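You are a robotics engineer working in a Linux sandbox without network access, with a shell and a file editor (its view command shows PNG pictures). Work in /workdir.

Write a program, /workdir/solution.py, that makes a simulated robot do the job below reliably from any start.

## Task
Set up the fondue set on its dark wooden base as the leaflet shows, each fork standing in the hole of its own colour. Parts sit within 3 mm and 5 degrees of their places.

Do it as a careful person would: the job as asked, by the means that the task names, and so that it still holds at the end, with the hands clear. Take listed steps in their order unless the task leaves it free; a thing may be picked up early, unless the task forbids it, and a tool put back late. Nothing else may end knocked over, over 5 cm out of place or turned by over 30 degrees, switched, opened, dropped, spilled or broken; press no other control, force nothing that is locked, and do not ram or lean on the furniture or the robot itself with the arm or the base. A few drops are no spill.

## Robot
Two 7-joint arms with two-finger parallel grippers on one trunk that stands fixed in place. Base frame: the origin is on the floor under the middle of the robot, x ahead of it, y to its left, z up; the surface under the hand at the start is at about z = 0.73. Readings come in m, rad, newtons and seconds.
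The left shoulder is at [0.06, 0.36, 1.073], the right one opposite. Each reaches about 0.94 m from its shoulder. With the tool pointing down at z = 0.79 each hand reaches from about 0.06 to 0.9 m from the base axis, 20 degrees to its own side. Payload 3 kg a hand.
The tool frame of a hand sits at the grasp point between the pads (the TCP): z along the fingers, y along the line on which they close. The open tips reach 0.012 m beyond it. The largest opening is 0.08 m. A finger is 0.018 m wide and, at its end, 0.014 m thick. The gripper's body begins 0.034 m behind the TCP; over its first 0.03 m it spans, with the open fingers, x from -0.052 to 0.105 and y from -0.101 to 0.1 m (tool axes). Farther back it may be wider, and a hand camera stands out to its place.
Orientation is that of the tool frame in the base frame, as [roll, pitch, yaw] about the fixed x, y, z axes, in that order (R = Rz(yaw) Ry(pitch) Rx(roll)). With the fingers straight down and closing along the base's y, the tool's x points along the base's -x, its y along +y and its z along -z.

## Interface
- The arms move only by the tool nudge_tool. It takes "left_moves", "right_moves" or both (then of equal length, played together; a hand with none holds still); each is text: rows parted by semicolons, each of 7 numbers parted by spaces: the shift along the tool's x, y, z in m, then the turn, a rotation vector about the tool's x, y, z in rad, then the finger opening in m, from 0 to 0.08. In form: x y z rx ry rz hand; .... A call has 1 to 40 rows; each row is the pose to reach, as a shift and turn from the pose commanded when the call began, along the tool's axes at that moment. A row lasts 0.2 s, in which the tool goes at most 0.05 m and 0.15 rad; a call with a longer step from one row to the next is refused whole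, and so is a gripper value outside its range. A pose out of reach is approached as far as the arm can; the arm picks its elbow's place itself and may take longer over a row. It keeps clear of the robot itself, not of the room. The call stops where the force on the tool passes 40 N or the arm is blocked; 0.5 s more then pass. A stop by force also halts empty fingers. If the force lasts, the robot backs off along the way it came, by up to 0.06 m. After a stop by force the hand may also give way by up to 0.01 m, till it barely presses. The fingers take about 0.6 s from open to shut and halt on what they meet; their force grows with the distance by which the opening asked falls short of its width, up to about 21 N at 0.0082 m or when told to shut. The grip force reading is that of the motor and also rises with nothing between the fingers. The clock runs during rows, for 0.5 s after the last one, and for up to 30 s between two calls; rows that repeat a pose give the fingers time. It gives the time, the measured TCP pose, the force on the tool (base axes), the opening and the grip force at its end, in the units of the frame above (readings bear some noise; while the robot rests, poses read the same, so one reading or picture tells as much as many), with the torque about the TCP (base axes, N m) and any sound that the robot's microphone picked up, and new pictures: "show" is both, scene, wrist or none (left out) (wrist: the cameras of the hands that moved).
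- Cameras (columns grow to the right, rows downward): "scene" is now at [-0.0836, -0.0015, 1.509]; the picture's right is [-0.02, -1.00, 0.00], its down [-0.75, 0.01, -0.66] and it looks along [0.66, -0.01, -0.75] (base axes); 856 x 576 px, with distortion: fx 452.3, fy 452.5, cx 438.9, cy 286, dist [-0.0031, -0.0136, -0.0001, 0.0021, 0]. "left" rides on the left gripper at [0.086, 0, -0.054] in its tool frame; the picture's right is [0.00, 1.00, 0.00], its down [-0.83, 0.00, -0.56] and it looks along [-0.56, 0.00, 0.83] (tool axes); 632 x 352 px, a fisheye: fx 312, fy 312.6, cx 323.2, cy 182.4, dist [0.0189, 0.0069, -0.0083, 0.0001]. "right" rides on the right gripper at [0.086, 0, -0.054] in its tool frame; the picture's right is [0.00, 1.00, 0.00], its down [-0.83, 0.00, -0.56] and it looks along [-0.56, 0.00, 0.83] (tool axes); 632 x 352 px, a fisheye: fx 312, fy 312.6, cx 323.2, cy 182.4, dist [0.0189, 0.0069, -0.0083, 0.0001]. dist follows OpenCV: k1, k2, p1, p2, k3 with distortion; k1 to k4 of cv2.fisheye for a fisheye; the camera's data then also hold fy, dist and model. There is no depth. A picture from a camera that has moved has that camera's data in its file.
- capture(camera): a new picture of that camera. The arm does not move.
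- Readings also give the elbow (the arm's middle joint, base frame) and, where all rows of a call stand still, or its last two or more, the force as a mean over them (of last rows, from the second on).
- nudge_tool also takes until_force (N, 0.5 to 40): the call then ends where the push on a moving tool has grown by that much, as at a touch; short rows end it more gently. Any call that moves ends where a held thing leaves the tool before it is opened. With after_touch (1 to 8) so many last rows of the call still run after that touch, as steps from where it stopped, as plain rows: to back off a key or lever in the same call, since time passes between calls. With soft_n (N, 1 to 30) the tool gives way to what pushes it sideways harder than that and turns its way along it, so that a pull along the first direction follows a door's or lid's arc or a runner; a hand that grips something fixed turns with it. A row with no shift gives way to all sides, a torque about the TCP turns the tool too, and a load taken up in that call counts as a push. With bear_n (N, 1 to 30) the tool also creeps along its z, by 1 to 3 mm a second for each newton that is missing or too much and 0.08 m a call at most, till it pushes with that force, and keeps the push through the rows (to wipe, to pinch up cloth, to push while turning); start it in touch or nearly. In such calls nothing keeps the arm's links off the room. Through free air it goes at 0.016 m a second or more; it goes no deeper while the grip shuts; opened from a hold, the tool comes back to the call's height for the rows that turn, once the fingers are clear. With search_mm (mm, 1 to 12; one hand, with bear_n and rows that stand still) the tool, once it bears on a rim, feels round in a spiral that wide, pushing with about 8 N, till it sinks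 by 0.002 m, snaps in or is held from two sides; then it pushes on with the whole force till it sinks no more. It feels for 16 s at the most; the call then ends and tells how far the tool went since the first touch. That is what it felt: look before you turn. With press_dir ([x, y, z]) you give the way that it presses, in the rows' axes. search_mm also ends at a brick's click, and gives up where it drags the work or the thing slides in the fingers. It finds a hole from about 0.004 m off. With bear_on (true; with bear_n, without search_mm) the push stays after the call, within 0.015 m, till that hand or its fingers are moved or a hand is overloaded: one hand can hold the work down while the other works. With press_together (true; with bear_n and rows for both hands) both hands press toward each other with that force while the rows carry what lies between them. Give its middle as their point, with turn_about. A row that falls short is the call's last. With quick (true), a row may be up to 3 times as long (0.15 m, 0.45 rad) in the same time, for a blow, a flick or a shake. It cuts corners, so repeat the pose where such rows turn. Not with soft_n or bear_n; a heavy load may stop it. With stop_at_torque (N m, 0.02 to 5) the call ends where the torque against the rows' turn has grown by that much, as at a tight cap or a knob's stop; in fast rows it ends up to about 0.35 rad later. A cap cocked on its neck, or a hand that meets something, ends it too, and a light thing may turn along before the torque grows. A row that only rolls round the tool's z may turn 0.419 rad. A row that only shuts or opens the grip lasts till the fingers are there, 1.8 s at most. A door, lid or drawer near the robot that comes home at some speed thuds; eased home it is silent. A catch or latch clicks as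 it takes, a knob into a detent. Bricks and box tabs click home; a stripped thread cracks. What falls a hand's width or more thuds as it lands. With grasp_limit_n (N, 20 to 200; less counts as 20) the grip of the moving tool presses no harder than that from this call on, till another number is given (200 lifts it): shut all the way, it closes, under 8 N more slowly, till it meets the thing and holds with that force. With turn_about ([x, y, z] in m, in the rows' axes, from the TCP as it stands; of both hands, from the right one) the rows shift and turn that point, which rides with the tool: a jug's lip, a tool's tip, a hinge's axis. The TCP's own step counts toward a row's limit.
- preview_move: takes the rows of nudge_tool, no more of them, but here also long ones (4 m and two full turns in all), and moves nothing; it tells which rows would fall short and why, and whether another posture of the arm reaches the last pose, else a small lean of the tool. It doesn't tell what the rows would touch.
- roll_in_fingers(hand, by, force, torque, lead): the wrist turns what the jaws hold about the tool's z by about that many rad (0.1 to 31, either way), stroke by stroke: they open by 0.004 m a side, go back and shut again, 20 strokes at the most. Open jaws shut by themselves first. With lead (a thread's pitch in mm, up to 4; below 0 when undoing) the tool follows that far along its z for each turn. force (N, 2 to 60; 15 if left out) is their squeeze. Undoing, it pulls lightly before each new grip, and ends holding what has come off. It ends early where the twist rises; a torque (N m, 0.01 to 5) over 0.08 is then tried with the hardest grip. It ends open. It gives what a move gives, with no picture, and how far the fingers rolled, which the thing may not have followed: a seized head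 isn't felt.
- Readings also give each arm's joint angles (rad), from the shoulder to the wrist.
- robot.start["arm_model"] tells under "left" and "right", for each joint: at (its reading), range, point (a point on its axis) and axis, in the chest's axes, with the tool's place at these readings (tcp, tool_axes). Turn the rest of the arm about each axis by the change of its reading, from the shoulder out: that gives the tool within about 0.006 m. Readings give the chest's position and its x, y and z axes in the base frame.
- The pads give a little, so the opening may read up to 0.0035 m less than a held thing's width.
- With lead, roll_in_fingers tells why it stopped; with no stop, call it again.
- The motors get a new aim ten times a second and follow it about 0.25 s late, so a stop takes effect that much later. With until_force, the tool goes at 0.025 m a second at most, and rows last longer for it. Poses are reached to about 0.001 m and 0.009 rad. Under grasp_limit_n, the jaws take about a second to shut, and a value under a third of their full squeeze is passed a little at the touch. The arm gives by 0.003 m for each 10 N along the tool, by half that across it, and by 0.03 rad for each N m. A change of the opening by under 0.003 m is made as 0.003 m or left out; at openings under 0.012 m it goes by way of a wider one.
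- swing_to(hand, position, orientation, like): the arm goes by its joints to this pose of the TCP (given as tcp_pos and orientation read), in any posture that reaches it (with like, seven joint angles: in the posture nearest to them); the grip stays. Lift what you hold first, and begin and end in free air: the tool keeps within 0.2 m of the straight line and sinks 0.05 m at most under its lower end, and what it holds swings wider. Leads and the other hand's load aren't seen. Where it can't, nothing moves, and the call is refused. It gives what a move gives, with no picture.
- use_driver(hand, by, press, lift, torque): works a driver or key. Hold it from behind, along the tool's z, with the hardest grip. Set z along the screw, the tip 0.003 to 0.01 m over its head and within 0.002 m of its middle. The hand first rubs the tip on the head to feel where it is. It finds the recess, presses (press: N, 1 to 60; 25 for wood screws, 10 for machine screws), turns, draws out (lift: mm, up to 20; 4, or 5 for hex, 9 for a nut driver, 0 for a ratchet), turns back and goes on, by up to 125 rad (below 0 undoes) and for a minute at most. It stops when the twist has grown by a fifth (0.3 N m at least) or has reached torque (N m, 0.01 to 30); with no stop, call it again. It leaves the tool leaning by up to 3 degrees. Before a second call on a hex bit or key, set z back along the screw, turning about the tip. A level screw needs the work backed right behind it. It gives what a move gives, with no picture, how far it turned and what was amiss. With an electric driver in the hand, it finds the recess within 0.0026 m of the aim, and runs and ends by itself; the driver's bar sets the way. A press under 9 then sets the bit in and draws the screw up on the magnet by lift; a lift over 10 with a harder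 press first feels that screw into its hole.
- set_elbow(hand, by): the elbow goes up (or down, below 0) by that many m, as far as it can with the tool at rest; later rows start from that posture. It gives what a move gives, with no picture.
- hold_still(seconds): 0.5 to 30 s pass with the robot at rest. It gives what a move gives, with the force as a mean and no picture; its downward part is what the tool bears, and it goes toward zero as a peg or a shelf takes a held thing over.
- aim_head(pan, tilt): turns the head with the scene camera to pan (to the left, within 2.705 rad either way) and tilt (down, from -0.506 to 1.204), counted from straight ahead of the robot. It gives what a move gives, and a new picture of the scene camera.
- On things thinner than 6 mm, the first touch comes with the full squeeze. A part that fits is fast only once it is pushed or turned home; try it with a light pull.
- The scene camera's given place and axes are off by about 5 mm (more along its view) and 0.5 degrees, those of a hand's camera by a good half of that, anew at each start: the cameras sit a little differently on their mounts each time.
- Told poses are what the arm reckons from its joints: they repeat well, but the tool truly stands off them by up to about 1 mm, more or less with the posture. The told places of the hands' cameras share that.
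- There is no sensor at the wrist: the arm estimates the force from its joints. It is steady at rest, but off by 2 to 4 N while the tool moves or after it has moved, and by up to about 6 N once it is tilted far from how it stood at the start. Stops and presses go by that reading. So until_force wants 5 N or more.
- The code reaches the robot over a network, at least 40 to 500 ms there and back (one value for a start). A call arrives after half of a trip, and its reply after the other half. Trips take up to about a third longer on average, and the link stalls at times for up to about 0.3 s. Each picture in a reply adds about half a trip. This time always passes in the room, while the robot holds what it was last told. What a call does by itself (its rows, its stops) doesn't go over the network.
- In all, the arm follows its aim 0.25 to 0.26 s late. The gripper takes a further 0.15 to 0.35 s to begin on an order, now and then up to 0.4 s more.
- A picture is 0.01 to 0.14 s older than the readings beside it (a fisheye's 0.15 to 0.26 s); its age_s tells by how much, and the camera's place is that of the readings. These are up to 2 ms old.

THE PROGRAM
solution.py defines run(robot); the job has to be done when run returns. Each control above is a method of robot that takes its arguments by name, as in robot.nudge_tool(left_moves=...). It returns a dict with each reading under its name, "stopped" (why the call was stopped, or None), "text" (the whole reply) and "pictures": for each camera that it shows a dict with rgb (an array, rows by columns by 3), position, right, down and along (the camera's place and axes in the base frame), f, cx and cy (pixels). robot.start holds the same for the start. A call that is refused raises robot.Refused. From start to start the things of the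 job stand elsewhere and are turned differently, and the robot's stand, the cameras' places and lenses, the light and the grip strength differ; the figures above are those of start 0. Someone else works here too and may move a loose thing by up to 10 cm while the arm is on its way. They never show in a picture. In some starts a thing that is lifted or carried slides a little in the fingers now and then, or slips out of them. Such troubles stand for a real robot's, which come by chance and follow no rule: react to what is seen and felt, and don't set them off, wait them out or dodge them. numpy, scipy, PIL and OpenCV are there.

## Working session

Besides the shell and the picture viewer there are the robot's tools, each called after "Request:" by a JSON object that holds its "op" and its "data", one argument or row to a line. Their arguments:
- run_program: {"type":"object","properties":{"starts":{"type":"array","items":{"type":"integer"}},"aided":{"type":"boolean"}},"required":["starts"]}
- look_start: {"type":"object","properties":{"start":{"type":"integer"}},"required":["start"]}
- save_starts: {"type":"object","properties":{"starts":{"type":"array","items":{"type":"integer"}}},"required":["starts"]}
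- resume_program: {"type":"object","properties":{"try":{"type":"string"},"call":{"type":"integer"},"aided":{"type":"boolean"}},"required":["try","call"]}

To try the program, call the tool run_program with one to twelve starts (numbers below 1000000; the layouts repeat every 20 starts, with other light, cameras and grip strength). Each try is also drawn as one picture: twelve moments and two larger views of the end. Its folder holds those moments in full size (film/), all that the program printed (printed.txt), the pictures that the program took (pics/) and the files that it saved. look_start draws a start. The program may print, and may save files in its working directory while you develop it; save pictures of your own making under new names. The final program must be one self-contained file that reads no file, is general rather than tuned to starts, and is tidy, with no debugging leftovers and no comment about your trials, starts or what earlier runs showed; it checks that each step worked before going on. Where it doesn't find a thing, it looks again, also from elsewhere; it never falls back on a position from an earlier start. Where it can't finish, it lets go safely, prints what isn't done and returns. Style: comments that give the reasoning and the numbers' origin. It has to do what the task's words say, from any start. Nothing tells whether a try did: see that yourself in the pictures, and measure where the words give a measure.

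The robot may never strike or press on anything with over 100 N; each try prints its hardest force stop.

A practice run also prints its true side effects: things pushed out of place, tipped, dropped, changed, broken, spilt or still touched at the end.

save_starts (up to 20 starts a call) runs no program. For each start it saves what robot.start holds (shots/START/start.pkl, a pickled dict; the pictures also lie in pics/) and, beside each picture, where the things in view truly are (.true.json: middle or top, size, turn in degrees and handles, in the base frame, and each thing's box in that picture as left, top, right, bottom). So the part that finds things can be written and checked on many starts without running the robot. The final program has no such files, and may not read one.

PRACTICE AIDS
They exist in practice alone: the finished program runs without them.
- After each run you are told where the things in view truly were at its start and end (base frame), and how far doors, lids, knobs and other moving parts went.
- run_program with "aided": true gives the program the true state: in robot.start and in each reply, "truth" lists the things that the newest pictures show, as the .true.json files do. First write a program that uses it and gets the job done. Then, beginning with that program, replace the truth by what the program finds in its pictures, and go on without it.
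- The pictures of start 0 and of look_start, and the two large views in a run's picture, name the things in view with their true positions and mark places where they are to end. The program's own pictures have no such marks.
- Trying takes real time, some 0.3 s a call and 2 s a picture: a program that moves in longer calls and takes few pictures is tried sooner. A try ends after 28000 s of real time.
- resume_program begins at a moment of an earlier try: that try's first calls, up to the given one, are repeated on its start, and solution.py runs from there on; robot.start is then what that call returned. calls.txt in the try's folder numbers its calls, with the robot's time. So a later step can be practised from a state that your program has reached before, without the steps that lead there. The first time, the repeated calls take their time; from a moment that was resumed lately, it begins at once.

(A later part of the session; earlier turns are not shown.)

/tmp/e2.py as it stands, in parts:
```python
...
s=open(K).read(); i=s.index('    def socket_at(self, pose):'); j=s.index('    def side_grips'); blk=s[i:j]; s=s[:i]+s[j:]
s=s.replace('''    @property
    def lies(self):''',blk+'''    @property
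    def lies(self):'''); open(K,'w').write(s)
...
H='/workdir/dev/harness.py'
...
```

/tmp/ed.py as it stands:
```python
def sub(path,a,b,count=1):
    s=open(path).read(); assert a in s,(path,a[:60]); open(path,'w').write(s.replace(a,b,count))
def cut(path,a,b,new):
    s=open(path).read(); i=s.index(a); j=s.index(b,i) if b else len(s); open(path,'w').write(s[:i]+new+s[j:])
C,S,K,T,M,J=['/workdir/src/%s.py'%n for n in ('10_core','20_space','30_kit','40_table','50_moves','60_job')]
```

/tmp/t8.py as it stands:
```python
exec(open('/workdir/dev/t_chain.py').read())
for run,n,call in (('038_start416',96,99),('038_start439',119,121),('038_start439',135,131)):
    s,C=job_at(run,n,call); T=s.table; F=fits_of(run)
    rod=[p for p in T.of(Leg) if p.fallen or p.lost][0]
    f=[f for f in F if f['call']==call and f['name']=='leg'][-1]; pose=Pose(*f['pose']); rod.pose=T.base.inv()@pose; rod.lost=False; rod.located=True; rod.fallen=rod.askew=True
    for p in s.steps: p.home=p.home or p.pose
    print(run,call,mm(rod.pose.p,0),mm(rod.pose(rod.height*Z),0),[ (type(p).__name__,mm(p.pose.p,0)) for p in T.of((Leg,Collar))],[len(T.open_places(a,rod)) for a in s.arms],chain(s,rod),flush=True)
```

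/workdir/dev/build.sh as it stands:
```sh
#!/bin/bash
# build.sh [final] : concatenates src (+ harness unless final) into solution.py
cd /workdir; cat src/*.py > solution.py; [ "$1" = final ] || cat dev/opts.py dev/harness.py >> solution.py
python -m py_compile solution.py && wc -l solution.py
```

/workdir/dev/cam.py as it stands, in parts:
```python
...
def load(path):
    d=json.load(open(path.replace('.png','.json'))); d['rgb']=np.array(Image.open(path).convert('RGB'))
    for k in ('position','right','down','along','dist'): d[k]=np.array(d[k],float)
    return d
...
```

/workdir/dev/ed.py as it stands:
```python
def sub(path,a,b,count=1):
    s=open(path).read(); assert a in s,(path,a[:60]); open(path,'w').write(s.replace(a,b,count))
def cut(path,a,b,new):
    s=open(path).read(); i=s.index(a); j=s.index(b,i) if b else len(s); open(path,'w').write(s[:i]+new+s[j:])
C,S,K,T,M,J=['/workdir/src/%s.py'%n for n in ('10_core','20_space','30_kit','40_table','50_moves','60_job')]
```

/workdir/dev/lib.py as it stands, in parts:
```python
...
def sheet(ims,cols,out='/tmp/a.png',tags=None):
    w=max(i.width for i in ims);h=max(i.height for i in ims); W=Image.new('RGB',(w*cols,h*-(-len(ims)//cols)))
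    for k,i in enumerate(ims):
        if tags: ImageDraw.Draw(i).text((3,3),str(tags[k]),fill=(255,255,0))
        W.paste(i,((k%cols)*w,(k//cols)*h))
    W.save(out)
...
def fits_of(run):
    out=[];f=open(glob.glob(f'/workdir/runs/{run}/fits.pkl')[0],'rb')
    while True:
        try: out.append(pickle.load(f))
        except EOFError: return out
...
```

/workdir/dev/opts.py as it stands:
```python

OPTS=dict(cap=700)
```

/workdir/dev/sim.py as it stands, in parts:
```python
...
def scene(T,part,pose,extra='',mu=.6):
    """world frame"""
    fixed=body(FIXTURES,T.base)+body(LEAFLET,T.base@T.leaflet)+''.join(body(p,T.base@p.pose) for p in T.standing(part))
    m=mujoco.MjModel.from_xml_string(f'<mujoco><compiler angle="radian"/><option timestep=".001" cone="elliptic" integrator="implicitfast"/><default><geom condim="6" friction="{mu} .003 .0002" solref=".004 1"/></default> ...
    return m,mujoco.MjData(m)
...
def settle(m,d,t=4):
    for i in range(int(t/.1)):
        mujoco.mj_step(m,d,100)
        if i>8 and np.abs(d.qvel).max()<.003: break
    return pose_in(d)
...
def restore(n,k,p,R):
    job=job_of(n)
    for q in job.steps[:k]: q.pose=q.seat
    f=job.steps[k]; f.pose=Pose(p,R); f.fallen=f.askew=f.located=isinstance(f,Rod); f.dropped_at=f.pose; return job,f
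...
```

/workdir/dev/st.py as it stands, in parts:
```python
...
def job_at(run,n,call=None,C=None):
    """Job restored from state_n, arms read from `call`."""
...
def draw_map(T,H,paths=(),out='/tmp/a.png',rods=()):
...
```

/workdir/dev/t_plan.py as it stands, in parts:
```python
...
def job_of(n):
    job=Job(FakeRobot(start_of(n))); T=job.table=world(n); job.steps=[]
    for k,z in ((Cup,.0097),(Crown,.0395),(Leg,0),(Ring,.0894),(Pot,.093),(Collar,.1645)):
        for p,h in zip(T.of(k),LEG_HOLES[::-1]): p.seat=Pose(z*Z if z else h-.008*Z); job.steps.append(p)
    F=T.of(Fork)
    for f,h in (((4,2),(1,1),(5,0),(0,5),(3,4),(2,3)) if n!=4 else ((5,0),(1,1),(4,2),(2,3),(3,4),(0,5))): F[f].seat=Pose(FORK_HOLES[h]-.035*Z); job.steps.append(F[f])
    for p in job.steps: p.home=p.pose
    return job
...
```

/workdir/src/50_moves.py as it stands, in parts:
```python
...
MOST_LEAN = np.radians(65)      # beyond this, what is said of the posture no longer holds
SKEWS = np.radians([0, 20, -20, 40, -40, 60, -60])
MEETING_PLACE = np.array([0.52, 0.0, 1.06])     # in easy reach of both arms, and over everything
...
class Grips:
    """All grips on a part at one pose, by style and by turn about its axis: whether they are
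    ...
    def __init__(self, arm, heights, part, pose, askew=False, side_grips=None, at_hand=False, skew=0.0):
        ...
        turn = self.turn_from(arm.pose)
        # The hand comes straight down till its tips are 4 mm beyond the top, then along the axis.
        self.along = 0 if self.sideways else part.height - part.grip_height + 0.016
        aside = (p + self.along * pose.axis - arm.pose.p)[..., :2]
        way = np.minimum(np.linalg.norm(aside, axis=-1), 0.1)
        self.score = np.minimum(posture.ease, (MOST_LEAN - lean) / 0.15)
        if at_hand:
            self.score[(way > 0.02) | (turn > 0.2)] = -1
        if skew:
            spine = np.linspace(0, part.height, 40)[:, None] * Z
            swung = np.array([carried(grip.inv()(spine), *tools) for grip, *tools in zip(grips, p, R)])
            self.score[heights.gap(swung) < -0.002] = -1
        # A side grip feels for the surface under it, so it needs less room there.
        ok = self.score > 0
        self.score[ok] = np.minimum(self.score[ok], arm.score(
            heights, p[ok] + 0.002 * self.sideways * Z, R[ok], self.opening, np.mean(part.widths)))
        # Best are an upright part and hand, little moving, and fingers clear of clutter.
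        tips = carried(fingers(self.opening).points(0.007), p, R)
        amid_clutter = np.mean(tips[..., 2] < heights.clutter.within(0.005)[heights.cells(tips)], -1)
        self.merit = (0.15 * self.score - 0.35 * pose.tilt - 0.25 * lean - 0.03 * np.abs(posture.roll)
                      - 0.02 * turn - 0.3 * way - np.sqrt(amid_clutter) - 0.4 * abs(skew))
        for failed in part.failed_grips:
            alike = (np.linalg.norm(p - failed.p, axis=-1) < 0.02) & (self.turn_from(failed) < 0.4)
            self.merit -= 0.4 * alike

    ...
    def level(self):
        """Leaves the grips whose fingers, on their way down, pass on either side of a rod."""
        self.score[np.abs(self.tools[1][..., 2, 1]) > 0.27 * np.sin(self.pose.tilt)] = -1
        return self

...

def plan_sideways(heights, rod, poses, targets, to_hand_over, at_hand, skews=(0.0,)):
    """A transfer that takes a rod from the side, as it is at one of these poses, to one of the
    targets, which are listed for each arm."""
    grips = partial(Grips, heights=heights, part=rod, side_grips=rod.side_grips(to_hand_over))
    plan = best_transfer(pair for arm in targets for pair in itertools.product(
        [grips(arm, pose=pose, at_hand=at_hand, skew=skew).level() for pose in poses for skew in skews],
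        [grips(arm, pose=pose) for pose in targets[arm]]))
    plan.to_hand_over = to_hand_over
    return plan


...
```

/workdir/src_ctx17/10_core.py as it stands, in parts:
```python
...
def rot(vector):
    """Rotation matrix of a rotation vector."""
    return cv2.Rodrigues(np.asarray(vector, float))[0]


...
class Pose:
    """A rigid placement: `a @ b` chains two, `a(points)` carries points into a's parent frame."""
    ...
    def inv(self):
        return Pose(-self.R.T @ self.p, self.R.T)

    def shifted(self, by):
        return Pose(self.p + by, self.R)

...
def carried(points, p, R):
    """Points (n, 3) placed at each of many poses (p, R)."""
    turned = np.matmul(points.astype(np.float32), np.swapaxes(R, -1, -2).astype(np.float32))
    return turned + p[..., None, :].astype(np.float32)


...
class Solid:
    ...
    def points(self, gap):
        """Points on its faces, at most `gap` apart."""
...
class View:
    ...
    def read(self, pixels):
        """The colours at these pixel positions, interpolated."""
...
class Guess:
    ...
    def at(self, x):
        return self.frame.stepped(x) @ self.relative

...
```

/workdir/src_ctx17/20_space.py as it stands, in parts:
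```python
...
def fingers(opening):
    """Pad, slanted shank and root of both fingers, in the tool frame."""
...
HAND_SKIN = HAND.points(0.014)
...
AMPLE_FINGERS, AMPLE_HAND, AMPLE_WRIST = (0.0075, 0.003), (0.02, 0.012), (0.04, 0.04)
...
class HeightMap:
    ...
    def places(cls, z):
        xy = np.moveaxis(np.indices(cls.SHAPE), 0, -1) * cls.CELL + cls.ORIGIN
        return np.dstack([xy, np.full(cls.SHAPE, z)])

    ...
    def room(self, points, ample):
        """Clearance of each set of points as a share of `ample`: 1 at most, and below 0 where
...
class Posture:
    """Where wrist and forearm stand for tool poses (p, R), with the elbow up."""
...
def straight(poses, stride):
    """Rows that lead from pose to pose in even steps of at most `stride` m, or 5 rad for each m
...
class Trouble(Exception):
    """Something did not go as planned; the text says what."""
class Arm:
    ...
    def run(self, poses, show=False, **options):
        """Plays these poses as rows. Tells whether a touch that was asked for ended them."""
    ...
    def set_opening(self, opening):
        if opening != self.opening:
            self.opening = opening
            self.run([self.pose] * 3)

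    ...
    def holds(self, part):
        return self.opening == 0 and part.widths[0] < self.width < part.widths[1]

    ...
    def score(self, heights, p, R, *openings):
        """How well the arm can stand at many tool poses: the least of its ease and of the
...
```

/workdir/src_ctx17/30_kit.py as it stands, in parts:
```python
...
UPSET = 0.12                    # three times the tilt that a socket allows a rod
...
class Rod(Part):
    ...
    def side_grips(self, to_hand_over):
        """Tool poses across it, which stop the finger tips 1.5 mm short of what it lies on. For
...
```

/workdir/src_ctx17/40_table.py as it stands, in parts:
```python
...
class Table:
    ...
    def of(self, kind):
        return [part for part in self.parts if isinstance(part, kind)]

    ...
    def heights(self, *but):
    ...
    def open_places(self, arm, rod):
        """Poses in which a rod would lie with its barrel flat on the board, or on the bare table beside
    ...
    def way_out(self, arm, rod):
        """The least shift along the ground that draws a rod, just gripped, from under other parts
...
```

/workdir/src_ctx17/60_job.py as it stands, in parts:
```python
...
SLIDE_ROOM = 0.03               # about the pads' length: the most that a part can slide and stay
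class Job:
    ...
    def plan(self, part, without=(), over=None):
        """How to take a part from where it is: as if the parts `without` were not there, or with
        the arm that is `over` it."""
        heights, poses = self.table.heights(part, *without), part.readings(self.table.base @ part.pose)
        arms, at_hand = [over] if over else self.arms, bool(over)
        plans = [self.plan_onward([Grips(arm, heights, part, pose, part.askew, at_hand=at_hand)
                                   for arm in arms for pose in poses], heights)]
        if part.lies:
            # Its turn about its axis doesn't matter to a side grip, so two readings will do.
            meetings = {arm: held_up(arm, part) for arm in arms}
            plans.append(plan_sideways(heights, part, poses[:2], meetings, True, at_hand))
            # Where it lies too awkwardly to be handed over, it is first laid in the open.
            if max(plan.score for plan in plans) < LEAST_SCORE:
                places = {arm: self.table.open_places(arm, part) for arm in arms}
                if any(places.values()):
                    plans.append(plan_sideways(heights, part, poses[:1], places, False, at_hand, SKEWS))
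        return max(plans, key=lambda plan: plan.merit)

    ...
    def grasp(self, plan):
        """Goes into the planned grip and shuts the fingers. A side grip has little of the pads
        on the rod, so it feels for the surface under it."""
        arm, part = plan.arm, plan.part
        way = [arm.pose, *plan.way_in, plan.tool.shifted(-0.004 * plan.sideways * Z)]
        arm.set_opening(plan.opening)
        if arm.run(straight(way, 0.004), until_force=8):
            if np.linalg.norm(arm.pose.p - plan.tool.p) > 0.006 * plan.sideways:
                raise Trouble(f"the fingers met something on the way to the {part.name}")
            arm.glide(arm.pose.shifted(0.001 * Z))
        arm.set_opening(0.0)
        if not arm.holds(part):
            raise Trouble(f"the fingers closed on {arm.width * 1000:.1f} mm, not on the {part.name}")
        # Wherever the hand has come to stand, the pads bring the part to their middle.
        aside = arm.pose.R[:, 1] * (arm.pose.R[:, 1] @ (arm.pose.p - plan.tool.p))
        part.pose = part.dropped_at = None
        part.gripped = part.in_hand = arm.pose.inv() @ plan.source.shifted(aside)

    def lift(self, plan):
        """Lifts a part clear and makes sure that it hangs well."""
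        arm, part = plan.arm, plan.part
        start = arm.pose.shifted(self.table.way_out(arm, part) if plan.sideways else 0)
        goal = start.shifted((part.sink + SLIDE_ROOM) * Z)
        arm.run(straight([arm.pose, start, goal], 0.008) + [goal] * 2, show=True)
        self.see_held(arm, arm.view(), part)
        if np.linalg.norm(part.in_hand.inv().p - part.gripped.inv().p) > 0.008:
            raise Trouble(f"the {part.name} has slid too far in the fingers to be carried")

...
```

```bash
cd /workdir; cat > dev/gen_rack.py <<'EOF'
# Resting poses of rods that slip out over a socket (rack or seat) and miss the hole.
exec(open('/workdir/dev/sim.py').read())
rng=np.random.default_rng(int(args[0])); out=[]; kind=args[2]
while len(out)<int(args[1]):
    n=int(rng.integers(20)); job=job_of(n); T=job.table
    k=8+int(rng.integers(6)) if kind=='fork' else 2+int(rng.integers(3))
    for p in job.steps[:k]: p.pose=p.seat
    f=job.steps[k]; at=f.pose if rng.random()<.75 else f.seat
    pose=T.base@at.shifted((f.sink+rng.uniform(.003,.035))*Z+rng.normal(size=3)*.003*(X+Y)); pose.R=rot(rng.normal(size=3)*.04)@pose.R
    m,d=scene(T,f,pose); d.qvel[3:6]=rng.normal(size=3)*.5; pose=T.base.inv()@settle(m,d)
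    if pose.tilt>UPSET: out.append((n,k,'?',pose.p,pose.R))
pickle.dump(out,open('/workdir/dev/pool_%s_rack.pkl'%kind,'wb'))
EOF
(timeout 1500 python dev/gen_rack.py 5 100 leg; timeout 2000 python dev/t_chain.py leg_rack "range(100)" go > /tmp/c0.txt 2>&1 ) > /tmp/g1.txt 2>&1 &
(timeout 1500 python dev/gen_rack.py 6 60 fork; timeout 2000 python dev/t_chain.py fork_rack "range(60)" go > /tmp/c1.txt 2>&1 ) > /tmp/g2.txt 2>&1 &
sleep 570; cat /tmp/g1.txt /tmp/g2.txt; for f in /tmp/c0.txt /tmp/c1.txt; do wc -l $f; grep -v '\] \(hand\|direct\)[0-9.]* [0-9]*s$' $f; done
```

```text
95 /tmp/c0.txt
  1 n7  k4  [-7. 55. 27.] [-91.  32.  27.] lay0.66/30 hand1.00 7s
  5 n5  k3  [-102.  182.    7.] [-29. 229.   7.] NONE 30s
 11 n13 k3  [-84. 146.   7.] [-139.   78.    7.] NONE 27s
 12 n6  k2  [-49. 153.  17.] [-90.  77.   6.] lay0.33/42 hand1.00 6s
 13 n2  k2  [-186. -293.   -2.] [-119. -349.   -2.] NONE 25s
 14 n15 k3  [-77. 140.   7.] [-141.   80.    7.] NONE 27s
 18 n19 k3  [-104.  140.    7.] [-35.  88.   7.] lay0.12/23 hand0.67 19s
 19 n11 k3  [ 132. -352.   -2.] [  54. -392.   -2.] NONE 22s
 26 n16 k2  [-53. 168.  15.] [-39. 251.  36.] lay0.67/23 hand1.00 4s
 27 n6  k3  [-101.  166.   18.] [-148.  239.   22.] NONE 15s
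 33 n10 k2  [-34. 146.   7.] [-91.  80.   7.] NONE 16s
 35 n14 k2  [-16. 150.   7.] [  5. 234.   8.] lay0.33/30 hand1.00 4s
 37 n6  k4  [-149.  160.   19.] [-231.  188.   15.] lay0.53/30 hand0.87 4s
 38 n18 k3  [  13. -561.   -2.] [ 100. -550.   -2.] NONE 11s
 39 n12 k2  [-53. 168.  15.] [-73. 250.  36.] lay0.33/23 hand0.88 3s
 41 n13 k3  [-91. 162.  16.] [-76. 246.  35.] lay0.67/23 hand0.34 3s
 43 n0  k2  [-52. 164.  16.] [-44. 249.  36.] lay0.67/30 hand0.67 3s
 46 n18 k4  [-134.  180.    7.] [-206.  228.    7.] NONE 13s
 48 n12 k4  [-151.  144.    7.] [-92.  80.   7.] NONE 14s
 51 n9  k2  [-167. -310.   -2.] [ -97. -361.   -2.] NONE 11s
 52 n3  k3  [-96. 170.  15.] [-51. 244.  26.] lay0.33/23 hand1.00 3s
 55 n12 k4  [-82.  85.  27.] [-103.    1.   27.] DRAG[ 2. 10.  0.] lay1.00/23 hand1.00 15s
 56 n16 k3  [-103.  136.    7.] [-30.  88.   7.] lay0.30/23 hand1.00 3s
 58 n3  k3  [-109.  141.    7.] [-40.  88.   7.] lay0.43/23 hand0.81 3s
 60 n7  k4  [-149.  158.   18.] [-175.  241.   22.] lay0.84/23 hand1.00 3s
 62 n17 k3  [-91. 168.  18.] [ -4. 176.  18.] lay0.95/42 hand1.00 3s
 65 n3  k2  [-51. 157.  20.] [-84.  78.   6.] lay0.33/42 hand0.68 3s
 66 n5  k4  [-12. 222.   6.] [ 74. 227.  -3.] DRAG[60.  4.  0.] lay0.67/23 hand1.00 16s
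 68 n3  k3  [ 205. -362.   -2.] [ 134. -412.   -2.] NONE 11s
 69 n7  k3  [-85. 116.   7.] [-165.   80.    7.] lay0.25/30 hand1.00 3s
 70 n15 k2  [-52. 146.   7.] [13. 88.  7.] lay0.48/23 hand1.00 3s
 75 n14 k4  [-142.  223.    4.] [-55. 223.   4.] NONE 12s
 78 n15 k3  [-113.  129.    7.] [-36.  88.   7.] lay0.33/23 hand0.91 3s
 79 n12 k2  [-33. 138.   7.] [-98.  79.   7.] DRAG[141. 127.   0.] lay1.00/68 hand0.67 19s
 82 n12 k4  [-135.  165.   18.] [-48. 165.  18.] lay1.00/68 hand1.00 3s
 83 n6  k3  [  -4. -397.   -2.] [  83. -388.   -2.] NONE 11s
 85 n3  k3  [-77. 122.   7.] [-153.   80.    7.] lay0.33/23 hand1.00 3s
 86 n14 k3  [-88. 223.   4.] [ -1. 223.   4.] DRAG[50.  0.  0.] lay0.33/23 hand1.00 14s
 93 n14 k4  [-128.  192.    7.] [-207.  228.    7.] NONE 12s
60 /tmp/c1.txt
  9 n9  k9  [-115.   13.   53.] [ 14. 148.   1.] fo:0.67 co:1.00 po:1.00 hand0.32 APART 57s
 10 n5  k13 [126.  54.  49.] [ -5.  94. 186.] lay1.00/18 hand1.00 11s
 14 n10 k8  [371.  80.   9.] [188.  16.   1.] fo:0.39 ROOM hand0.50 12s
 27 n8  k9  [-60. -17.  44.] [ 13. 158.   2.] lay0.33/26 hand0.67 10s
 44 n4  k9  [-111.  -15.   52.] [  22. -143.   -8.] lay0.05/18 hand1.00 31s
 50 n4  k11 [279. 172.  10.] [363. 345.  -8.] fo:1.00 ROOM hand1.00 13s
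```

```bash
cd /workdir; cat > /tmp/t10.py <<'EOF'
exec(open('/workdir/dev/t_chain.py').read())
def comps(arm,H,p,R,op,w):
    P=Posture(arm,p,R); out=[P.ease]
    for skin,ample in ((fingers(op).points(.007),AMPLE_FINGERS),(fingers(w).points(.007),AMPLE_FINGERS),(HAND_SKIN,AMPLE_HAND),(None,AMPLE_WRIST)):
        pts=P.skin() if skin is None else carried(skin,p,R); out.append(H.room(pts,ample))
    return np.array(out)
L=pickle.load(open('/workdir/dev/pool_leg_rack.pkl','rb')); ims=[]
for i in (5,11,14,27,33,46,48,75,93):
    n,k,kind,p,R=L[i]; s,rod=restore(n,k,p,R); T=s.table; pose=T.base@rod.pose; H=T.heights(rod)
    print(i,n,k,[len(T.open_places(a,rod)) for a in s.arms],'without:',['%s %.2f'%(q.name,s.plan(rod,[q]).score) for q in T.of((Leg,Collar)) if q is not rod and np.linalg.norm(q.pose.p-rod.pose.p)<.2])
    for arm in s.arms:
        sg=rod.side_grips(False); rows=[]
        for skew in SKEWS:
            g=Grips(arm,H,rod,pose,side_grips=sg,skew=skew); p,R=g.tools
            ok=(np.abs(R[...,2,1])<.27)&(-R[...,2,2]>np.cos(MOST_LEAN))
            c=comps(arm,H,p[ok]+.002*Z,R[ok],g.opening,np.mean(rod.widths)); idx=np.argwhere(ok); g.level()
            k=np.argmax(c.min(0)); a,b=idx[k]; rows.append((c.min(0)[k],'   %s skew %3.0f z %2.0f lean %3.0f roll %.2f %s score %.2f'%(arm.side,np.degrees(skew),sg[a].p[2]*1e3,np.degrees(np.arccos(-R[a,b,2,2])),R[a,b,2,1],c[:,k].round(2),g.score.max())))
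        print(rows[0][1]); print(max(rows[1:])[1])
    ims.append(Image.fromarray(draw_map(T,H,rods=[[pose.p,pose(rod.height*Z)]],out=None)[100:460,100:640,::-1].copy()))
sheet(ims,3)
EOF
timeout 560 python /tmp/t10.py
```

```text
5 5 3 [1, 8] without: ['collar -2.93', 'leg -2.93']
   left skew   0 z 48 lean  32 roll -0.18 [ 0.24 -0.28 -0.04 -3.06  1.  ] score -0.00
   left skew -40 z 48 lean  17 roll 0.03 [1.   0.67 0.88 0.33 0.73] score -0.01
   right skew   0 z 48 lean  32 roll -0.18 [ 1.   -0.28 -0.04 -3.06  1.  ] score -0.02
   right skew -40 z 48 lean  17 roll 0.03 [1.   0.67 0.88 0.33 1.  ] score -0.01
11 13 3 [0, 8] without: ['collar -8.22', 'leg 0.15']
   left skew   0 z 48 lean  18 roll -0.18 [ 0.18 -0.3  -0.06 -1.27  1.  ] score -0.04
   left skew -40 z 28 lean   3 roll -0.04 [1.   0.66 0.83 0.33 1.  ] score -0.02
   right skew   0 z 48 lean  32 roll -0.21 [ 1.   -0.57 -0.84 -0.69  1.  ] score -0.03
   right skew -40 z 28 lean   3 roll -0.04 [0.82 0.66 0.83 0.33 1.  ] score -0.03
14 15 3 [0, 8] without: ['collar -6.50', 'leg 0.33']
   left skew   0 z  8 lean  33 roll -0.23 [ 0.09 -1.24 -1.37 -0.97  0.74] score -0.02
   left skew -40 z 48 lean   2 roll 0.02 [0.73 0.83 0.94 0.38 0.83] score -0.00
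   right skew   0 z  8 lean  33 roll -0.23 [-0.69 -1.24 -1.37 -0.97 -0.2 ] score -0.05
   right skew -40 z 48 lean   2 roll 0.02 [0.82 0.83 0.94 0.38 1.  ] score -0.06
27 6 3 [3, 8] without: ['collar -0.86', 'leg 0.33']
   left skew   0 z 68 lean  22 roll -0.23 [-1.98 -1.45 -1.4  -1.61  0.67] score -0.00
   left skew  40 z 48 lean  16 roll 0.25 [0.4  1.   1.   0.33 0.07] score -0.09
   right skew   0 z 48 lean  18 roll -0.23 [ 0.38  1.    1.   -1.48  0.99] score -0.03
   right skew  60 z 48 lean  17 roll 0.24 [1.   0.33 1.   0.23 1.  ] score -0.01
33 10 2 [2, 8] without: ['leg -10.73', 'leg -10.73']
   left skew   0 z  8 lean  32 roll -0.23 [-0.04 -1.6  -1.91 -0.12  0.03] score -0.04
   left skew -60 z 28 lean   7 roll -0.11 [-0.17 -0.24  0.78  0.67  0.15] score -0.03
   right skew   0 z 28 lean  46 roll 0.23 [ 1.   -0.69 -0.38 -1.5  -1.54] score -0.02
   right skew -40 z 28 lean  14 roll 0.03 [1.   0.91 1.   0.33 1.  ] score -0.01
46 18 4 [1, 8] without: ['collar -3.36']
   left skew   0 z 28 lean  31 roll -0.16 [ 1.   -0.18  0.04 -1.22  1.  ] score -0.07
   left skew -40 z  8 lean  42 roll -0.08 [0.79 0.25 0.33 0.67 1.  ] score -0.01
   right skew   0 z 28 lean  31 roll -0.16 [-1.1  -0.18  0.04 -1.22  1.  ] score -0.01
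   right skew -40 z  8 lean  42 roll -0.08 [1.   0.25 0.33 0.67 1.  ] score -0.02
48 12 4 [4, 8] without: ['collar -3.01', 'leg -3.01']
   left skew   0 z 48 lean  15 roll -0.01 [1.   0.33 0.67 0.64 0.33] score 0.33
   left skew -40 z 28 lean   1 roll -0.01 [1.   0.67 1.   1.   0.76] score -0.07
   right skew   0 z 48 lean  17 roll 0.15 [ 0.12 -0.03  0.17  0.25  1.  ] score -0.03
   right skew  40 z 28 lean   1 roll 0.01 [0.42 0.67 1.   0.82 1.  ] score -0.02
75 14 4 [0, 8] without: ['collar -5.84']
   left skew   0 z  8 lean  20 roll 0.24 [-2.17 -8.57 -8.52 -8.35 -0.32] score -0.01
   left skew -60 z  8 lean  57 roll 0.25 [-4.56 -6.35 -4.11 -5.85  1.  ] score -1.00
   right skew   0 z  8 lean  20 roll 0.24 [ 1.   -8.57 -8.52 -8.35  0.7 ] score -0.01
   right skew -60 z  8 lean  57 roll 0.25 [ 1.   -6.35 -4.11 -5.85  1.  ] score -0.49
93 14 4 [0, 8] without: ['collar -10.06']
   left skew   0 z 28 lean  32 roll -0.23 [ 0.45 -1.   -0.39 -2.79  1.  ] score -0.01
   left skew -40 z  8 lean  29 roll -0.02 [-0.    0.33  0.67  0.67  1.  ] score -0.03
   right skew   0 z 28 lean  32 roll -0.23 [-2.17 -1.   -0.39 -2.79  1.  ] score -0.01
   right skew -60 z  8 lean  28 roll -0.01 [1.   0.52 1.   0.67 1.  ] score -0.04
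```

```bash
cd /workdir; python - <<'EOF'
exec(open('/workdir/dev/ed.py').read())
sub(M,'''SKEWS = np''','''SIDE_LIFT = 0.05                # takes a lying rod over the racks and the base's blocks
SKEWS = np''')
sub(M,'''        if skew:
            spine = np.linspace(0, part.height, 40)[:, None] * Z
            swung = np.array([carried(grip.inv()(spine), *tools) for grip, *tools in zip(grips, p, R)])
            self.score[heights.gap(swung) < -0.002] = -1
''','''        # What is low keeps a rod from swinging only till it is lifted, but that is a last resort.
        jams = False
        if skew:
            spine = np.linspace(0, part.height, 40)[:, None] * Z
            gap = heights.gap(np.array([carried(grip.inv()(spine), *tools)
                                        for grip, *tools in zip(grips, p, R)]))
            self.score[gap < -SIDE_LIFT] = -1
            jams = gap < -0.002
''')
sub(M,'''np.sqrt(amid_clutter) - 0.4 * abs(skew))''','''np.sqrt(amid_clutter) - 0.4 * abs(skew) - jams)''')
sub(M,'''def plan_sideways(heights, rod, poses, targets, to_hand_over, at_hand, skews=(0.0,)):
    """A transfer that takes a rod from the side, as it is at one of these poses, to one of the
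    targets, which are listed for each arm."""''','''def plan_sideways(heights, rod, poses, targets, to_hand_over, at_hand, skews=(0.0,)):
    """A transfer that takes a rod from the side, as it is at one of these poses, to one of the
    targets, which are listed for each arm."""''')
sub(J,'''                places = {arm: self.table.open_places(arm, part) for arm in arms}
                if any(places.values()):
                    plans.append(plan_sideways(heights, part, poses[:1], places, False, at_hand, SKEWS))
''','''                places = [place for arm in self.arms for place in self.table.open_places(arm, part)]
                if places:
                    plans.append(plan_sideways(heights, part, poses[:1], dict.fromkeys(arms, places),
                                               False, at_hand, SKEWS))
''')
sub(J,'''        if not arm.holds(part):
            raise Trouble(f"the fingers closed on''','''        jammed = plan.sideways and part.widths[1] < arm.width < plan.opening - 0.004
        if not (arm.holds(part) or jammed):
            raise Trouble(f"the fingers closed on''')
sub(J,'''        start = arm.pose.shifted(self.table.way_out(arm, part) if plan.sideways else 0)
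        goal = start.shifted((part.sink + SLIDE_ROOM) * Z)
        arm.run(straight([arm.pose, start, goal], 0.008) + [goal] * 2, show=True)
''','''        start, rise, guard = arm.pose, part.sink + SLIDE_ROOM, {}
        if plan.sideways:
            start, rise = start.shifted(self.table.way_out(arm, part)), max(rise, SIDE_LIFT)
            guard["until_force"] = 20           # in case the fingers have caught a rack instead
        goal = start.shifted(rise * Z)
        if arm.run(straight([arm.pose, start, goal], 0.008) + [goal] * 2, show=True, **guard):
            arm.set_opening(plan.opening)
            raise Trouble(f"the {part.name} is held back")
''')
EOF
dev/build.sh; cat > /tmp/run2.sh <<'EOF'
cd /workdir
timeout 550 python dev/t_chain.py leg_rack "[5,11,14,27,33,46,48,75,93,18,55,66,79,86]" go > /tmp/c0.txt 2>&1 &
(timeout 100 python /tmp/t8.py; timeout 450 python dev/t_chain.py fork "[0,19,29,51,54,59,60,68,97]" go ) > /tmp/c1.txt 2>&1
wait; cat /tmp/c0.txt /tmp/c1.txt
EOF
bash /tmp/run2.sh
```

```text
2812 solution.py
  5 n5  k3  [-102.  182.    7.] [-29. 229.   7.] lay0.33/42 hand0.67 4s
 11 n13 k3  [-84. 146.   7.] [-139.   78.    7.] lay0.33/30 hand0.67 4s
 14 n15 k3  [-77. 140.   7.] [-141.   80.    7.] lay0.38/42 hand0.91 4s
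 27 n6  k3  [-101.  166.   18.] [-148.  239.   22.] lay0.19/68 hand1.00 4s
 33 n10 k2  [-34. 146.   7.] [-91.  80.   7.] lay0.33/42 hand1.00 4s
 46 n18 k4  [-134.  180.    7.] [-206.  228.    7.] lay0.24/30 hand0.67 4s
 48 n12 k4  [-151.  144.    7.] [-92.  80.   7.] lay0.33/23 hand1.00 4s
 75 n14 k4  [-142.  223.    4.] [-55. 223.   4.] NONE 17s
 93 n14 k4  [-128.  192.    7.] [-207.  228.    7.] lay0.33/42 hand0.94 5s
 18 n19 k3  [-104.  140.    7.] [-35.  88.   7.] lay0.15/23 hand1.00 13s
 55 n12 k4  [-82.  85.  27.] [-103.    1.   27.] lay0.51/30 hand1.00 4s
 66 n5  k4  [-12. 222.   6.] [ 74. 227.  -3.] lay0.19/68 hand0.88 4s
 79 n12 k2  [-33. 138.   7.] [-98.  79.   7.] lay0.67/42 hand0.88 4s
 86 n14 k3  [-88. 223.   4.] [ -1. 223.   4.] DRAG[50.  0.  0.] lay0.33/23 hand1.00 19s
038_start416 99 [-178.  113.    8.] [-97. 145.   7.] [('Leg', array([ 51., -30.,  12.])), ('Leg', array([-178.,  113.,    8.])), ('Leg', array([-140.,  163.,    3.])), ('Collar', array([-251.,  139.,   -0.]))] [0, 7] NONE 13s
038_start439 121 [-95. 146.   6.] [-22.  99.   6.] [('Leg', array([ 51., -30.,  12.])), ('Leg', array([-52., -30.,  12.])), ('Leg', array([-95., 146.,   6.])), ('Collar', array([-249.,  140.,   -0.]))] [0, 7] hand0.26 1s
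038_start439 131 [-75. 127.   6.] [ 3. 89.  6.] [('Leg', array([ 51., -29.,  12.])), ('Leg', array([-52., -30.,  12.])), ('Leg', array([-75., 127.,   6.])), ('Collar', array([-249.,  140.,   -0.]))] [0, 7] hand0.27 1s
  0 n15 k10 [-24. 188.   9.] [162. 133.   1.] lay0.11/18 hand1.00 25s
 19 n0  k10 [-97.  52.  32.] [ -92. -141.   17.] fo:0.67 fo:0.67 lay0.29/18 hand0.67 APART 46s
 29 n5  k13 [61. 48. 33.] [  79. -144.   16.] fo:1.00 fo:1.00 fo:0.87 fo:0.67 fo:0.67 co:1.00 po:1.00 lay0.33/18 hand1.00 APART 64s
 51 n15 k9  [-105.   -4.   47.] [ -42. -180.   -7.] fo:0.67 co:1.00 po:0.94 ri:1.00 lay0.67/18 hand1.00 APART 52s
 54 n19 k9  [ -3. 127.   9.] [-193.   86.    1.] lay0.04/18 hand0.67 26s
 59 n0  k8  [  1. 102.   9.] [-193.  106.    1.] lay0.02/18 hand0.67 22s
 60 n5  k8  [ 86. 228.  -3.] [-108.  221.   -5.] NONE 42s
 68 n10 k9  [ 59. 181.   5.] [-107.   80.    7.] lay0.33/26 hand1.00 7s
 97 n6  k9  [-71. 193.  11.] [-262.  227.   -1.] NONE 37s
```

```bash
cd /workdir
printf "\nOPTS=dict(state='/workdir/runs/038_start439/state_119.pkl',upto=5,cap=300)\n" > dev/opts.py; dev/build.sh; cat dev/harness.py | head -120; ls runs/038_start439 | tr '\n' ' '
```

```text
2812 solution.py


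# ======================= DEV HARNESS (not part of the final program) =======================
import glob, pickle, time, traceback, json, os
np.set_printoptions(suppress=True, linewidth=220)
_NAMES={'burner cup':Cup,'burner crown':Crown,'stand leg':Leg,'pot ring':Ring,'cheese pot':Pot,'splash collar':Collar,'fondue fork':Fork}
def _mm(v,n=1): return np.round(np.asarray(v,float)*1e3,n)
def _elbow(r,side):
    a=[a for a in _J.arms if a.side==side][0]; R=Rotation.from_euler('xyz',r[side+'_orientation']).as_matrix(); d=np.array(r[side+'_elbow'])-Posture(a,np.array(r[side+'_tcp_pos']),R).elbow
    return 'e%d/%d'%(np.linalg.norm(d)*1e3,d[2]*1e3)
class _Proxy:
    def __init__(s,robot): s.r=robot; s.start=robot.start; s.Refused=robot.Refused; s.n=0; s.log=[]; s.truth=robot.start.get('truth'); s.save(('start',{},robot.start))
    def save(s,c):
        r=dict(c[2]); r['pictures']={k:dict(p,rgb=cv2.imencode('.png',np.asarray(p['rgb']))[1].tobytes()) for k,p in (r.get('pictures') or {}).items()}
        with open('calls_%02d.pkl'%(s.n//60),'ab') as f: pickle.dump((c[0],c[1],r),f)
    def __getattr__(s,name):
        def call(**k):
            if s.n>=OPTS.get('cap',520): raise RuntimeError('CAP')
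            s.n+=1; r=getattr(s.r,name)(**k); s.save((name,k,r))
            if r.get('truth'): s.truth=r['truth']
            s.last=r
            side='left' if 'left_moves' in k else 'right' if 'right_moves' in k else None
            if side:
                o={a:b for a,b in k.items() if 'moves' not in a and a!='press_dir'}
                extra=r['text'] if (r['stopped'] and 'as much as was asked' not in r['stopped']) or 'search_mm' in k or 'out of reach' in r['text'] or 'hear' in r['text'] or 'sound' in r['text'] else ''
                print('   #%d t%.0f %s rows %d %s -> p %s F %s w %.1f %s %s'%(s.n,r['clock'],side[0].upper(),k[side+'_moves'].count(';')+1,o,_mm(r[side+'_tcp_pos']),np.round(r[side+'_contact_force'],1),r[side+'_gripper_width']*1e3,('TOUCH ' if r['stopped'] else '')+_elbow(r,side),extra[:420].replace('\n',' | ')),flush=True)
            else: print('   #%d %s %s'%(s.n,name,k),flush=True)
            return r
        return call
_P=None;_J=None;_V=[]
def _kind_of(outline): return getattr(outline,'__self__',None)
_search=search
_Q=[None];_MUTE=[False]
def _log(fit,v,k,guess,tag=''):
    name=k.name if k else 'base'; g=guess.at(np.zeros(6)); t=''
    if k and _P.truth:
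        c=fit.pose(k.middle); T=[u for u in _P.truth if _NAMES.get(u['name']) is type(k)]
        if T: u=min(T,key=lambda u:np.linalg.norm(c-u['centre'])); t='| vs truth %s tilt %.1f yaw %.1f'%(_mm(c-u['centre']),u['tilt'],u['yaw'])
    if k and k.period: a,b=k.marks_found(v,fit.pose); tag+=' marks %.2f/%d'%(a/max(b,1),b)
    if k and not k.shows(v,fit): tag+=' NOSHOW'
    print('      fit[%d] %s sup %.2f view %.2f p %s d %s tilt %.1f yaw %.1f%s %s'%(len(_V),name,fit.support,fit.in_view,_mm(fit.pose.p),_mm(fit.pose.p-g.p),np.degrees(fit.pose.tilt),np.degrees(fit.pose.yaw),tag,t),flush=True)
    _V.append(0); pickle.dump(dict(call=_P.n,name=name,tint=getattr(k,'tint',None),askew=getattr(k,'askew',False),held=k is not None and k.pose is None,gR=k.gripped.R if k and k.gripped else None,support=fit.support,pose=(fit.pose.p,fit.pose.R),guess=(g.p,g.R),sigma=guess.sigma,frame=(guess.frame.p,guess.frame.R),cam=(v.pose.p,v.pose.R),lost=bool(k and k.lost),cast=v.arm.cast if v.arm else _J.head_cast,screens=[(p.p,p.R,so.tubes,so.boxes) for p,so in v.screens]),_FF); _FF.flush()
def search(views,outline,guess):
    fit=_search(views,outline,guess); v=views[0]; k=_kind_of(outline)
    if v.fisheye and (k or outline in (base_marks,all_marks)):
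        if _Q[0] is not None: _Q[0].append((fit,v,k,guess))
        else: _log(fit,v,k,guess)
    return fit
_fr=fit_round
def fit_round(view,part,pose,*a):
    old,_Q[0]=_Q[0],[]
    try: fit=_fr(view,part,pose,*a)
    finally: _Q[0]=old
    if view.fisheye and old is None: _log(fit,view,part,Guess(pose,np.ones(6)))
    return fit
_sh=Job.see_held
def _see(s,arm,view,part,**k):
    _Q[0]=q=[]; old=part.in_hand
    try: _sh(s,arm,view,part,**k)
    finally: _Q[0]=None
    pose=arm.pose@part.in_hand; b=max(q,key=lambda f:f[0].merit)[0]
    _log(rate(view,part.outline,pose),view,part,Guess(arm.pose@old,np.ones(6)),' %s tcp %s best %.2f %s'%('kept' if part.in_hand is old else 'held',_mm(part.in_hand.inv().p),b.support,_mm(b.pose.p-pose.p)))
Job.see_held=_see
_plan=Job.plan
def _show(pl,tag): print('   %s %s %s score %.2f merit %.2f lean %.0f%s grip %s target %s'%(tag,pl.part.name,pl.arm.side,pl.score,pl.merit,np.degrees(np.arccos(-pl.tool.axis[2])),' HANDOVER' if pl.to_hand_over else ' LAY o%.0f'%(pl.opening*1e3) if pl.sideways else '',_mm((pl.source.inv()@pl.tool).p,0),_mm((_J.table.base.inv()@pl.target).p,0)))
def _pl(s,*a,**k): pl=_plan(s,*a,**k); _show(pl,'plan'); return pl
Job.plan=_pl
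_grasp=Job.grasp
def _gr(s,pl): _show(pl,'GRASP'); _grasp(s,pl)
Job.grasp=_gr
_find=Table.find
def _fi(s,view,part,*a):
    _Q[0]=[]; t=time.process_time(); _MUTE[0]=True
    try: ok=_find(s,view,part,*a)
    finally: _Q[0]=None; _MUTE[0]=False
    print('   find %s %s %.0fs'%(part.name,ok,time.process_time()-t))
    if ok:
        v=view.behind(s.screens(part)); g=Guess(s.base@part.pose,np.full(6,1e-5)); _log(refine([v],part.outline,g,reaches=(1.5,)),v,part,g,' FOUND')
    return ok
Table.find=_fi
_loc=Table.locate
def _lo(s,rod,a,b):
    _Q[0]=[]
    try: ok=_loc(s,rod,a,b)
    finally: _Q[0]=None
    v=b.behind(s.screens(rod)); p=s.base@rod.pose; n=[unit(np.cross(p.axis,p(rod.barrel_middle)-w.pose.p)) for w in (a,b)]
    _log(rate(v,rod.outline,p),v,rod,Guess(p,np.ones(6)),' LOCATE %s first %.2f dihedral %.0f'%(ok,rate(a.behind(s.screens(rod)),rod.outline,p).support,np.degrees(np.arccos(abs(n[0]@n[1])))))
    return ok
Table.locate=_lo
_wo=Table.way_out
def _w0(s,*a): r=_wo(s,*a); print('   way_out',_mm(r)); return r
Table.way_out=_w0
_ff=fit_rod
def fit_rod(view,part,pose,sg):
    old,_Q[0]=_Q[0],[]
    try: fit=_ff(view,part,pose,sg)
    finally: _Q[0]=old
    if old is None: _log(fit,view,part,Guess(pose,np.ones(6)),' loose')
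    return fit
# ---- practice drops: OPTS['drop'] maps a part's name to the shares of its carries at which the fingers open
_COUNT={}
_follow=Arm.follow
_insert=Job.insert
_DROP=[None]
def _ins(s,arm,part,target):
    q=OPTS.get('drop',{}).get(part.name,[]); n=_COUNT.get(part.name,0)
    if not part.fallen and not getattr(part,'tried_drop',0):
        part.tried_drop=1
        _COUNT[part.name]=n+1
        if n<len(q) and q[n] is not None: _DROP[0]=q[n]
    _insert(s,arm,part,target)
def _fo(arm,route):
    if _DROP[0] is None or arm.opening: return _follow(arm,route)
    share,_DROP[0]=_DROP[0],None; k=max(int(share*len(route)),1); arm.run(route[:k]); w=arm.width
    arm.opening=min(w+.014,.08); arm.run(straight([arm.pose,route[min(k+1,len(route)-1)]],.012)+[route[min(k+1,len(route)-1)]]*2); arm.set_opening(0.0)
    print('PRACTICE DROP'); raise Trouble('practice drop')
Job.insert=_ins; Arm.follow=_fo
_lay=Job.lay_out_steps
def _l(s):
    _lay(s)
calls.txt calls_00.pkl calls_01.pkl calls_02.pkl calls_03.pkl film film.png fits.pkl log.txt pics printed.txt solution.py state_014.pkl state_028.pkl state_051.pkl state_063.pkl state_074.pkl state_086.pkl state_098.pkl state_109.pkl state_119.pkl state_135.pkl state_142.pkl state_148.pkl state_156.pkl state_162.pkl state_169.pkl 
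```

Request:
{"op": "resume_program", "data": {
  "try": "038_start439",
  "call": 119,
  "aided": true
}}

```text
start 439: the program ran to its end; ended at 538 s after 34 calls; force stops 0; side effects: none; picture: runs/039_start439/film.png
truly, at the start (base frame, m): burner cup middle [0.586, 0.106, 0.757], turned 97.0 degrees; burner crown middle [0.543, -0.064, 0.751], turned 143.0 degrees; stand leg middle [0.515, -0.15, 0.786], turned 90.0 degrees; stand leg middle [0.515, -0.195, 0.786], turned 90.0 degrees; stand leg middle [0.515, -0.24, 0.786], turned 90.0 degrees; pot ring middle [0.695, -0.43, 0.751], turned 90.0 degrees; cheese pot middle [0.652, 0.262, 0.779], turned -164.0 degrees; splash collar middle [0.537, -0.35, 0.751], turned 90.0 degrees; fondue fork middle [0.525, 0.253, 0.836], turned 90.0 degrees; fondue fork middle [0.525, 0.127, 0.836], turned 90.0 degrees; fondue fork middle [0.525, 0.295, 0.836], turned 90.0 degrees; fondue fork middle [0.525, 0.085, 0.836], turned 90.0 degrees; fondue fork middle [0.525, 0.211, 0.836], turned 90.0 degrees; fondue fork middle [0.525, 0.169, 0.836], turned 90.0 degrees; fondue base middle [0.677, -0.1, 0.761], turned 90.0 degrees; fondue leaflet middle [0.35, -0.3, 0.863], turned 90.0 degrees
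truly, at the end (base frame, m): burner cup middle [0.676, -0.1, 0.767], turned 111.0 degrees; burner crown middle [0.677, -0.1, 0.79], turned 149.0 degrees; stand leg middle [0.706, -0.049, 0.794], turned 105.0 degrees; stand leg middle [0.707, -0.151, 0.794], turned 91.0 degrees; stand leg middle [0.618, -0.1, 0.794], turned -34.0 degrees; pot ring middle [0.695, -0.43, 0.751], turned 90.0 degrees; cheese pot middle [0.652, 0.262, 0.779], turned -164.0 degrees; splash collar middle [0.537, -0.35, 0.751], turned 90.0 degrees; fondue fork middle [0.525, 0.253, 0.836], turned 90.0 degrees; fondue fork middle [0.525, 0.127, 0.836], turned 90.0 degrees; fondue fork middle [0.525, 0.295, 0.836], turned 90.0 degrees; fondue fork middle [0.525, 0.085, 0.836], turned 90.0 degrees; fondue fork middle [0.525, 0.211, 0.836], turned 90.0 degrees; fondue fork middle [0.525, 0.169, 0.836], turned 90.0 degrees; teal t-shirt middle [0.418, 0.578, 0.752], its own corners (two of the hem, then the upper outer ends) [[0.376, 0.598, 0.731], [0.411, 0.564, 0.752], [0.334, 0.645, 0.733], [0.386, 0.504, 0.731]], the middle of its top edge [0.517, 0.656, 0.734], 24% lying open; fondue leaflet middle [0.35, -0.3, 0.863], turned 90.0 degrees
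 TROUBLES  misfits cu0.6 cr0.5 le0.2 le0.2 le0.2 ri113.4 po125.2 co110.0 fo173.9 fo128.5 fo177.6 fo70.4 fo79.7 fo58.6 []
```

```bash
cd /workdir; grep -v "^      fit" runs/039_start439/log.txt | cut -c1-200 | sed -n 1,40p; cat > /tmp/t11.py <<'EOF'
exec(open('/workdir/dev/t_chain.py').read())
src=open('/workdir/src/50_moves.py').read().replace('abs(skew) - jams)','abs(skew) + 3 * jams)'); exec(src)
run,n,call='038_start439',119,121
s,C=job_at(run,n,call); T=s.table; F=fits_of(run)
rod=[p for p in T.of(Leg) if p.fallen or p.lost][0]
f=[f for f in F if f['call']==call and f['name']=='leg'][-1]; pose=Pose(*f['pose']); rod.pose=T.base.inv()@pose; rod.lost=False; rod.located=True; rod.fallen=rod.askew=True
LEAST_SCORE=.3
pl=s.plan(rod); print(pl.score,pl.merit,pl.opening,pl.arm.side,mm((T.base.inv()@pl.source).p),mm((T.base.inv()@pl.source)(rod.height*Z)))
EOF
timeout 200 python /tmp/t11.py
```

```text
CARRY leg
CONFIRM leg
   #1 t426 R rows 11 {'show': 'wrist'} -> p [ 505.9 -133.7  901.2] F [ 0.3 -0.6  1.6] w 30.1 e8/0 
   #2 t430 R rows 17 {'show': 'wrist'} -> p [ 539.  -212.   899.1] F [0.6 0.4 2.3] w 30.1 e13/0 
   plan leg left score 0.59 merit -0.60 lean 15 HANDOVER grip [-0. -8. 28.] target [138. 157. 299.]
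   #3 t434 L rows 3 {} -> p [ 421.2  621.  1116.1] F [-0.5  0.7  0.5] w 23.0 e19/0 
   #4 t439 R rows 20 {} -> p [ 420.4 -619.5 1119.3] F [ 1.2 -0.1  1.6] w 30.1 e3/0 
   #5 t447 L rows 34 {} -> p [ 554.5 -103.5  845.5] F [0.9 1.2 1.1] w 23.0 e61/-7 
   #6 t448 L rows 4 {'show': 'wrist'} -> p [ 562.2 -147.2  824. ] F [-1.1  2.8 -0.1] w 23.0 e65/-10 
   plan leg left score 0.33 merit -0.79 lean 15 HANDOVER grip [-0. -8. 28.] target [138. 157. 299.]
   GRASP leg left score 0.33 merit -0.79 lean 15 HANDOVER grip [-0. -8. 28.] target [138. 157. 299.]
   #7 t454 L rows 19 {'until_force': 8} -> p [ 562.2 -146.6  753.5] F [0.  1.3 0.9] w 23.0 TOUCH e69/-11 
   #8 t455 L rows 1 {} -> p [ 561.9 -146.4  754.3] F [-0.3  1.3 -0.7] w 23.0 e69/-11 
   #9 t456 L rows 3 {} -> p [ 562.1 -146.4  754.3] F [-0.9  1.8 -0.3] w 14.1 e69/-11 
   way_out [0. 0. 3.]
   #10 t460 L rows 9 {'until_force': 20, 'show': 'wrist'} -> p [ 561.9 -146.3  807.3] F [ 0.5  0.9 -3.8] w 14.1 e68/-10 
HAND_OVER 
   #11 t464 L rows 15 {'show': 'wrist'} -> p [ 517.8   15.9 1059.2] F [-0.5  2.  -3.4] w 14.1 e10/0 
   #12 t466 R rows 3 {} -> p [ 420.1 -619.2 1119.6] F [ 0.1 -1.   1.6] w 38.1 e3/0 
   #13 t472 R rows 25 {'show': 'wrist'} -> p [ 518.2  -75.  1103.6] F [ 1.8 -3.2  0.9] w 38.1 e22/-1 
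   #14 t476 R rows 15 {'show': 'wrist'} -> p [ 517.4  -75.4 1101.9] F [-0.2 -3.   1. ] w 38.1 e9/0 
   GRASP leg right score 0.67 merit 0.24 lean 55 grip [ 0.  0. 60.] target [ 0. 59. 12.]
   #15 t482 R rows 18 {'until_force': 8} -> p [ 517.7  -13.3 1067.1] F [ 2.  -3.7  2.2] w 38.1 e1/0 
   #16 t483 R rows 3 {} -> p [ 517.8  -13.5 1067.1] F [ 2.3 -3.6  2.3] w 14.7 e1/0 
   #17 t485 L rows 3 {} -> p [ 517.8   15.7 1058.9] F [-0.4  2.7 -0.6] w 30.1 e10/0 
   #18 t487 L rows 8 {} -> p [ 517.5   66.1 1107.5] F [-1.4  1.7 -1.6] w 30.1 e53/-5 
   #19 t490 R rows 7 {'show': 'wrist'} -> p [ 517.9  -13.1 1104.5] F [ 0.9 -3.1  0.5] w 14.7 e4/0 
INSERT leg
   #20 t496 L rows 23 {} -> p [ 420.6  620.  1119. ] F [ 1.3 -0.4  0.1] w 30.1 e83/-10 
   #21 swing_to {'hand': 'left', 'position': [0.4206, 0.62, 1.119], 'orientation': [-3.133, 0.0, -2.538], 'like': [-0.6, -0.4, 0.0, 2.3, 0.0, 1.0, 0.0]}
   #22 t502 R rows 15 {'show': 'wrist'} -> p [ 618.8 -101.2  850.2] F [ 0.1 -0.7 -0.1] w 14.7 e23/-1 
   #23 t505 R rows 10 {'until_force': 8, 'show': 'wrist'} -> p [617.7 -99.9 828.5] F [ 0.2 -0.3 -0.4] w 14.7 e23/0 
   #24 t508 R rows 4 {'until_force': 8, 'show': 'wrist'} -> p [ 617.6 -101.   824. ] F [-1.2 -1.4  0.1] w 14.7 e23/-1 
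   #25 t510 R rows 4 {'until_force': 8, 'show': 'wrist'} -> p [617.2 -99.9 823.1] F [-0.3  0.3  1.6] w 14.7 e23/-1 
   #26 t514 R rows 14 {'until_force': 6} -> p [616.9 -99.8 818.1] F [1.  0.3 0.8] w 14.7 TOUCH e23/-1 
   #27 t516 R rows 8 {'show': 'wrist'} -> p [ 616.8 -100.3  848. ] F [-0.1  0.  -1.5] w 14.7 e22/-1 
   #28 t520 R rows 9 {'until_force': 8, 'show': 'wrist'} -> p [619.1 -99.7 826.8] F [-1.5 -0.6 -0.8] w 14.7 e23/-1 
   #29 t522 R rows 4 {'until_force': 8, 'show': 'wrist'} -> p [617.8 -99.5 822.4] F [-0.2  0.2  1.8] w 14.7 e23/-1 
   #30 t526 R rows 14 {'until_force': 6} -> p [618.3 -99.  809.6] F [ 1.  -0.3  1.3] w 14.7 TOUCH e23/-1 
   #31 t527 R rows 1 {} -> p [618.3 -99.3 810.4] F [2.4 1.1 1.1] w 14.7 e23/0 
0.6700000166893005 2.239324475131486 0.06837691453623979 right [-34.5 177.6   6.2] [-38.6  90.7   6. ]
```

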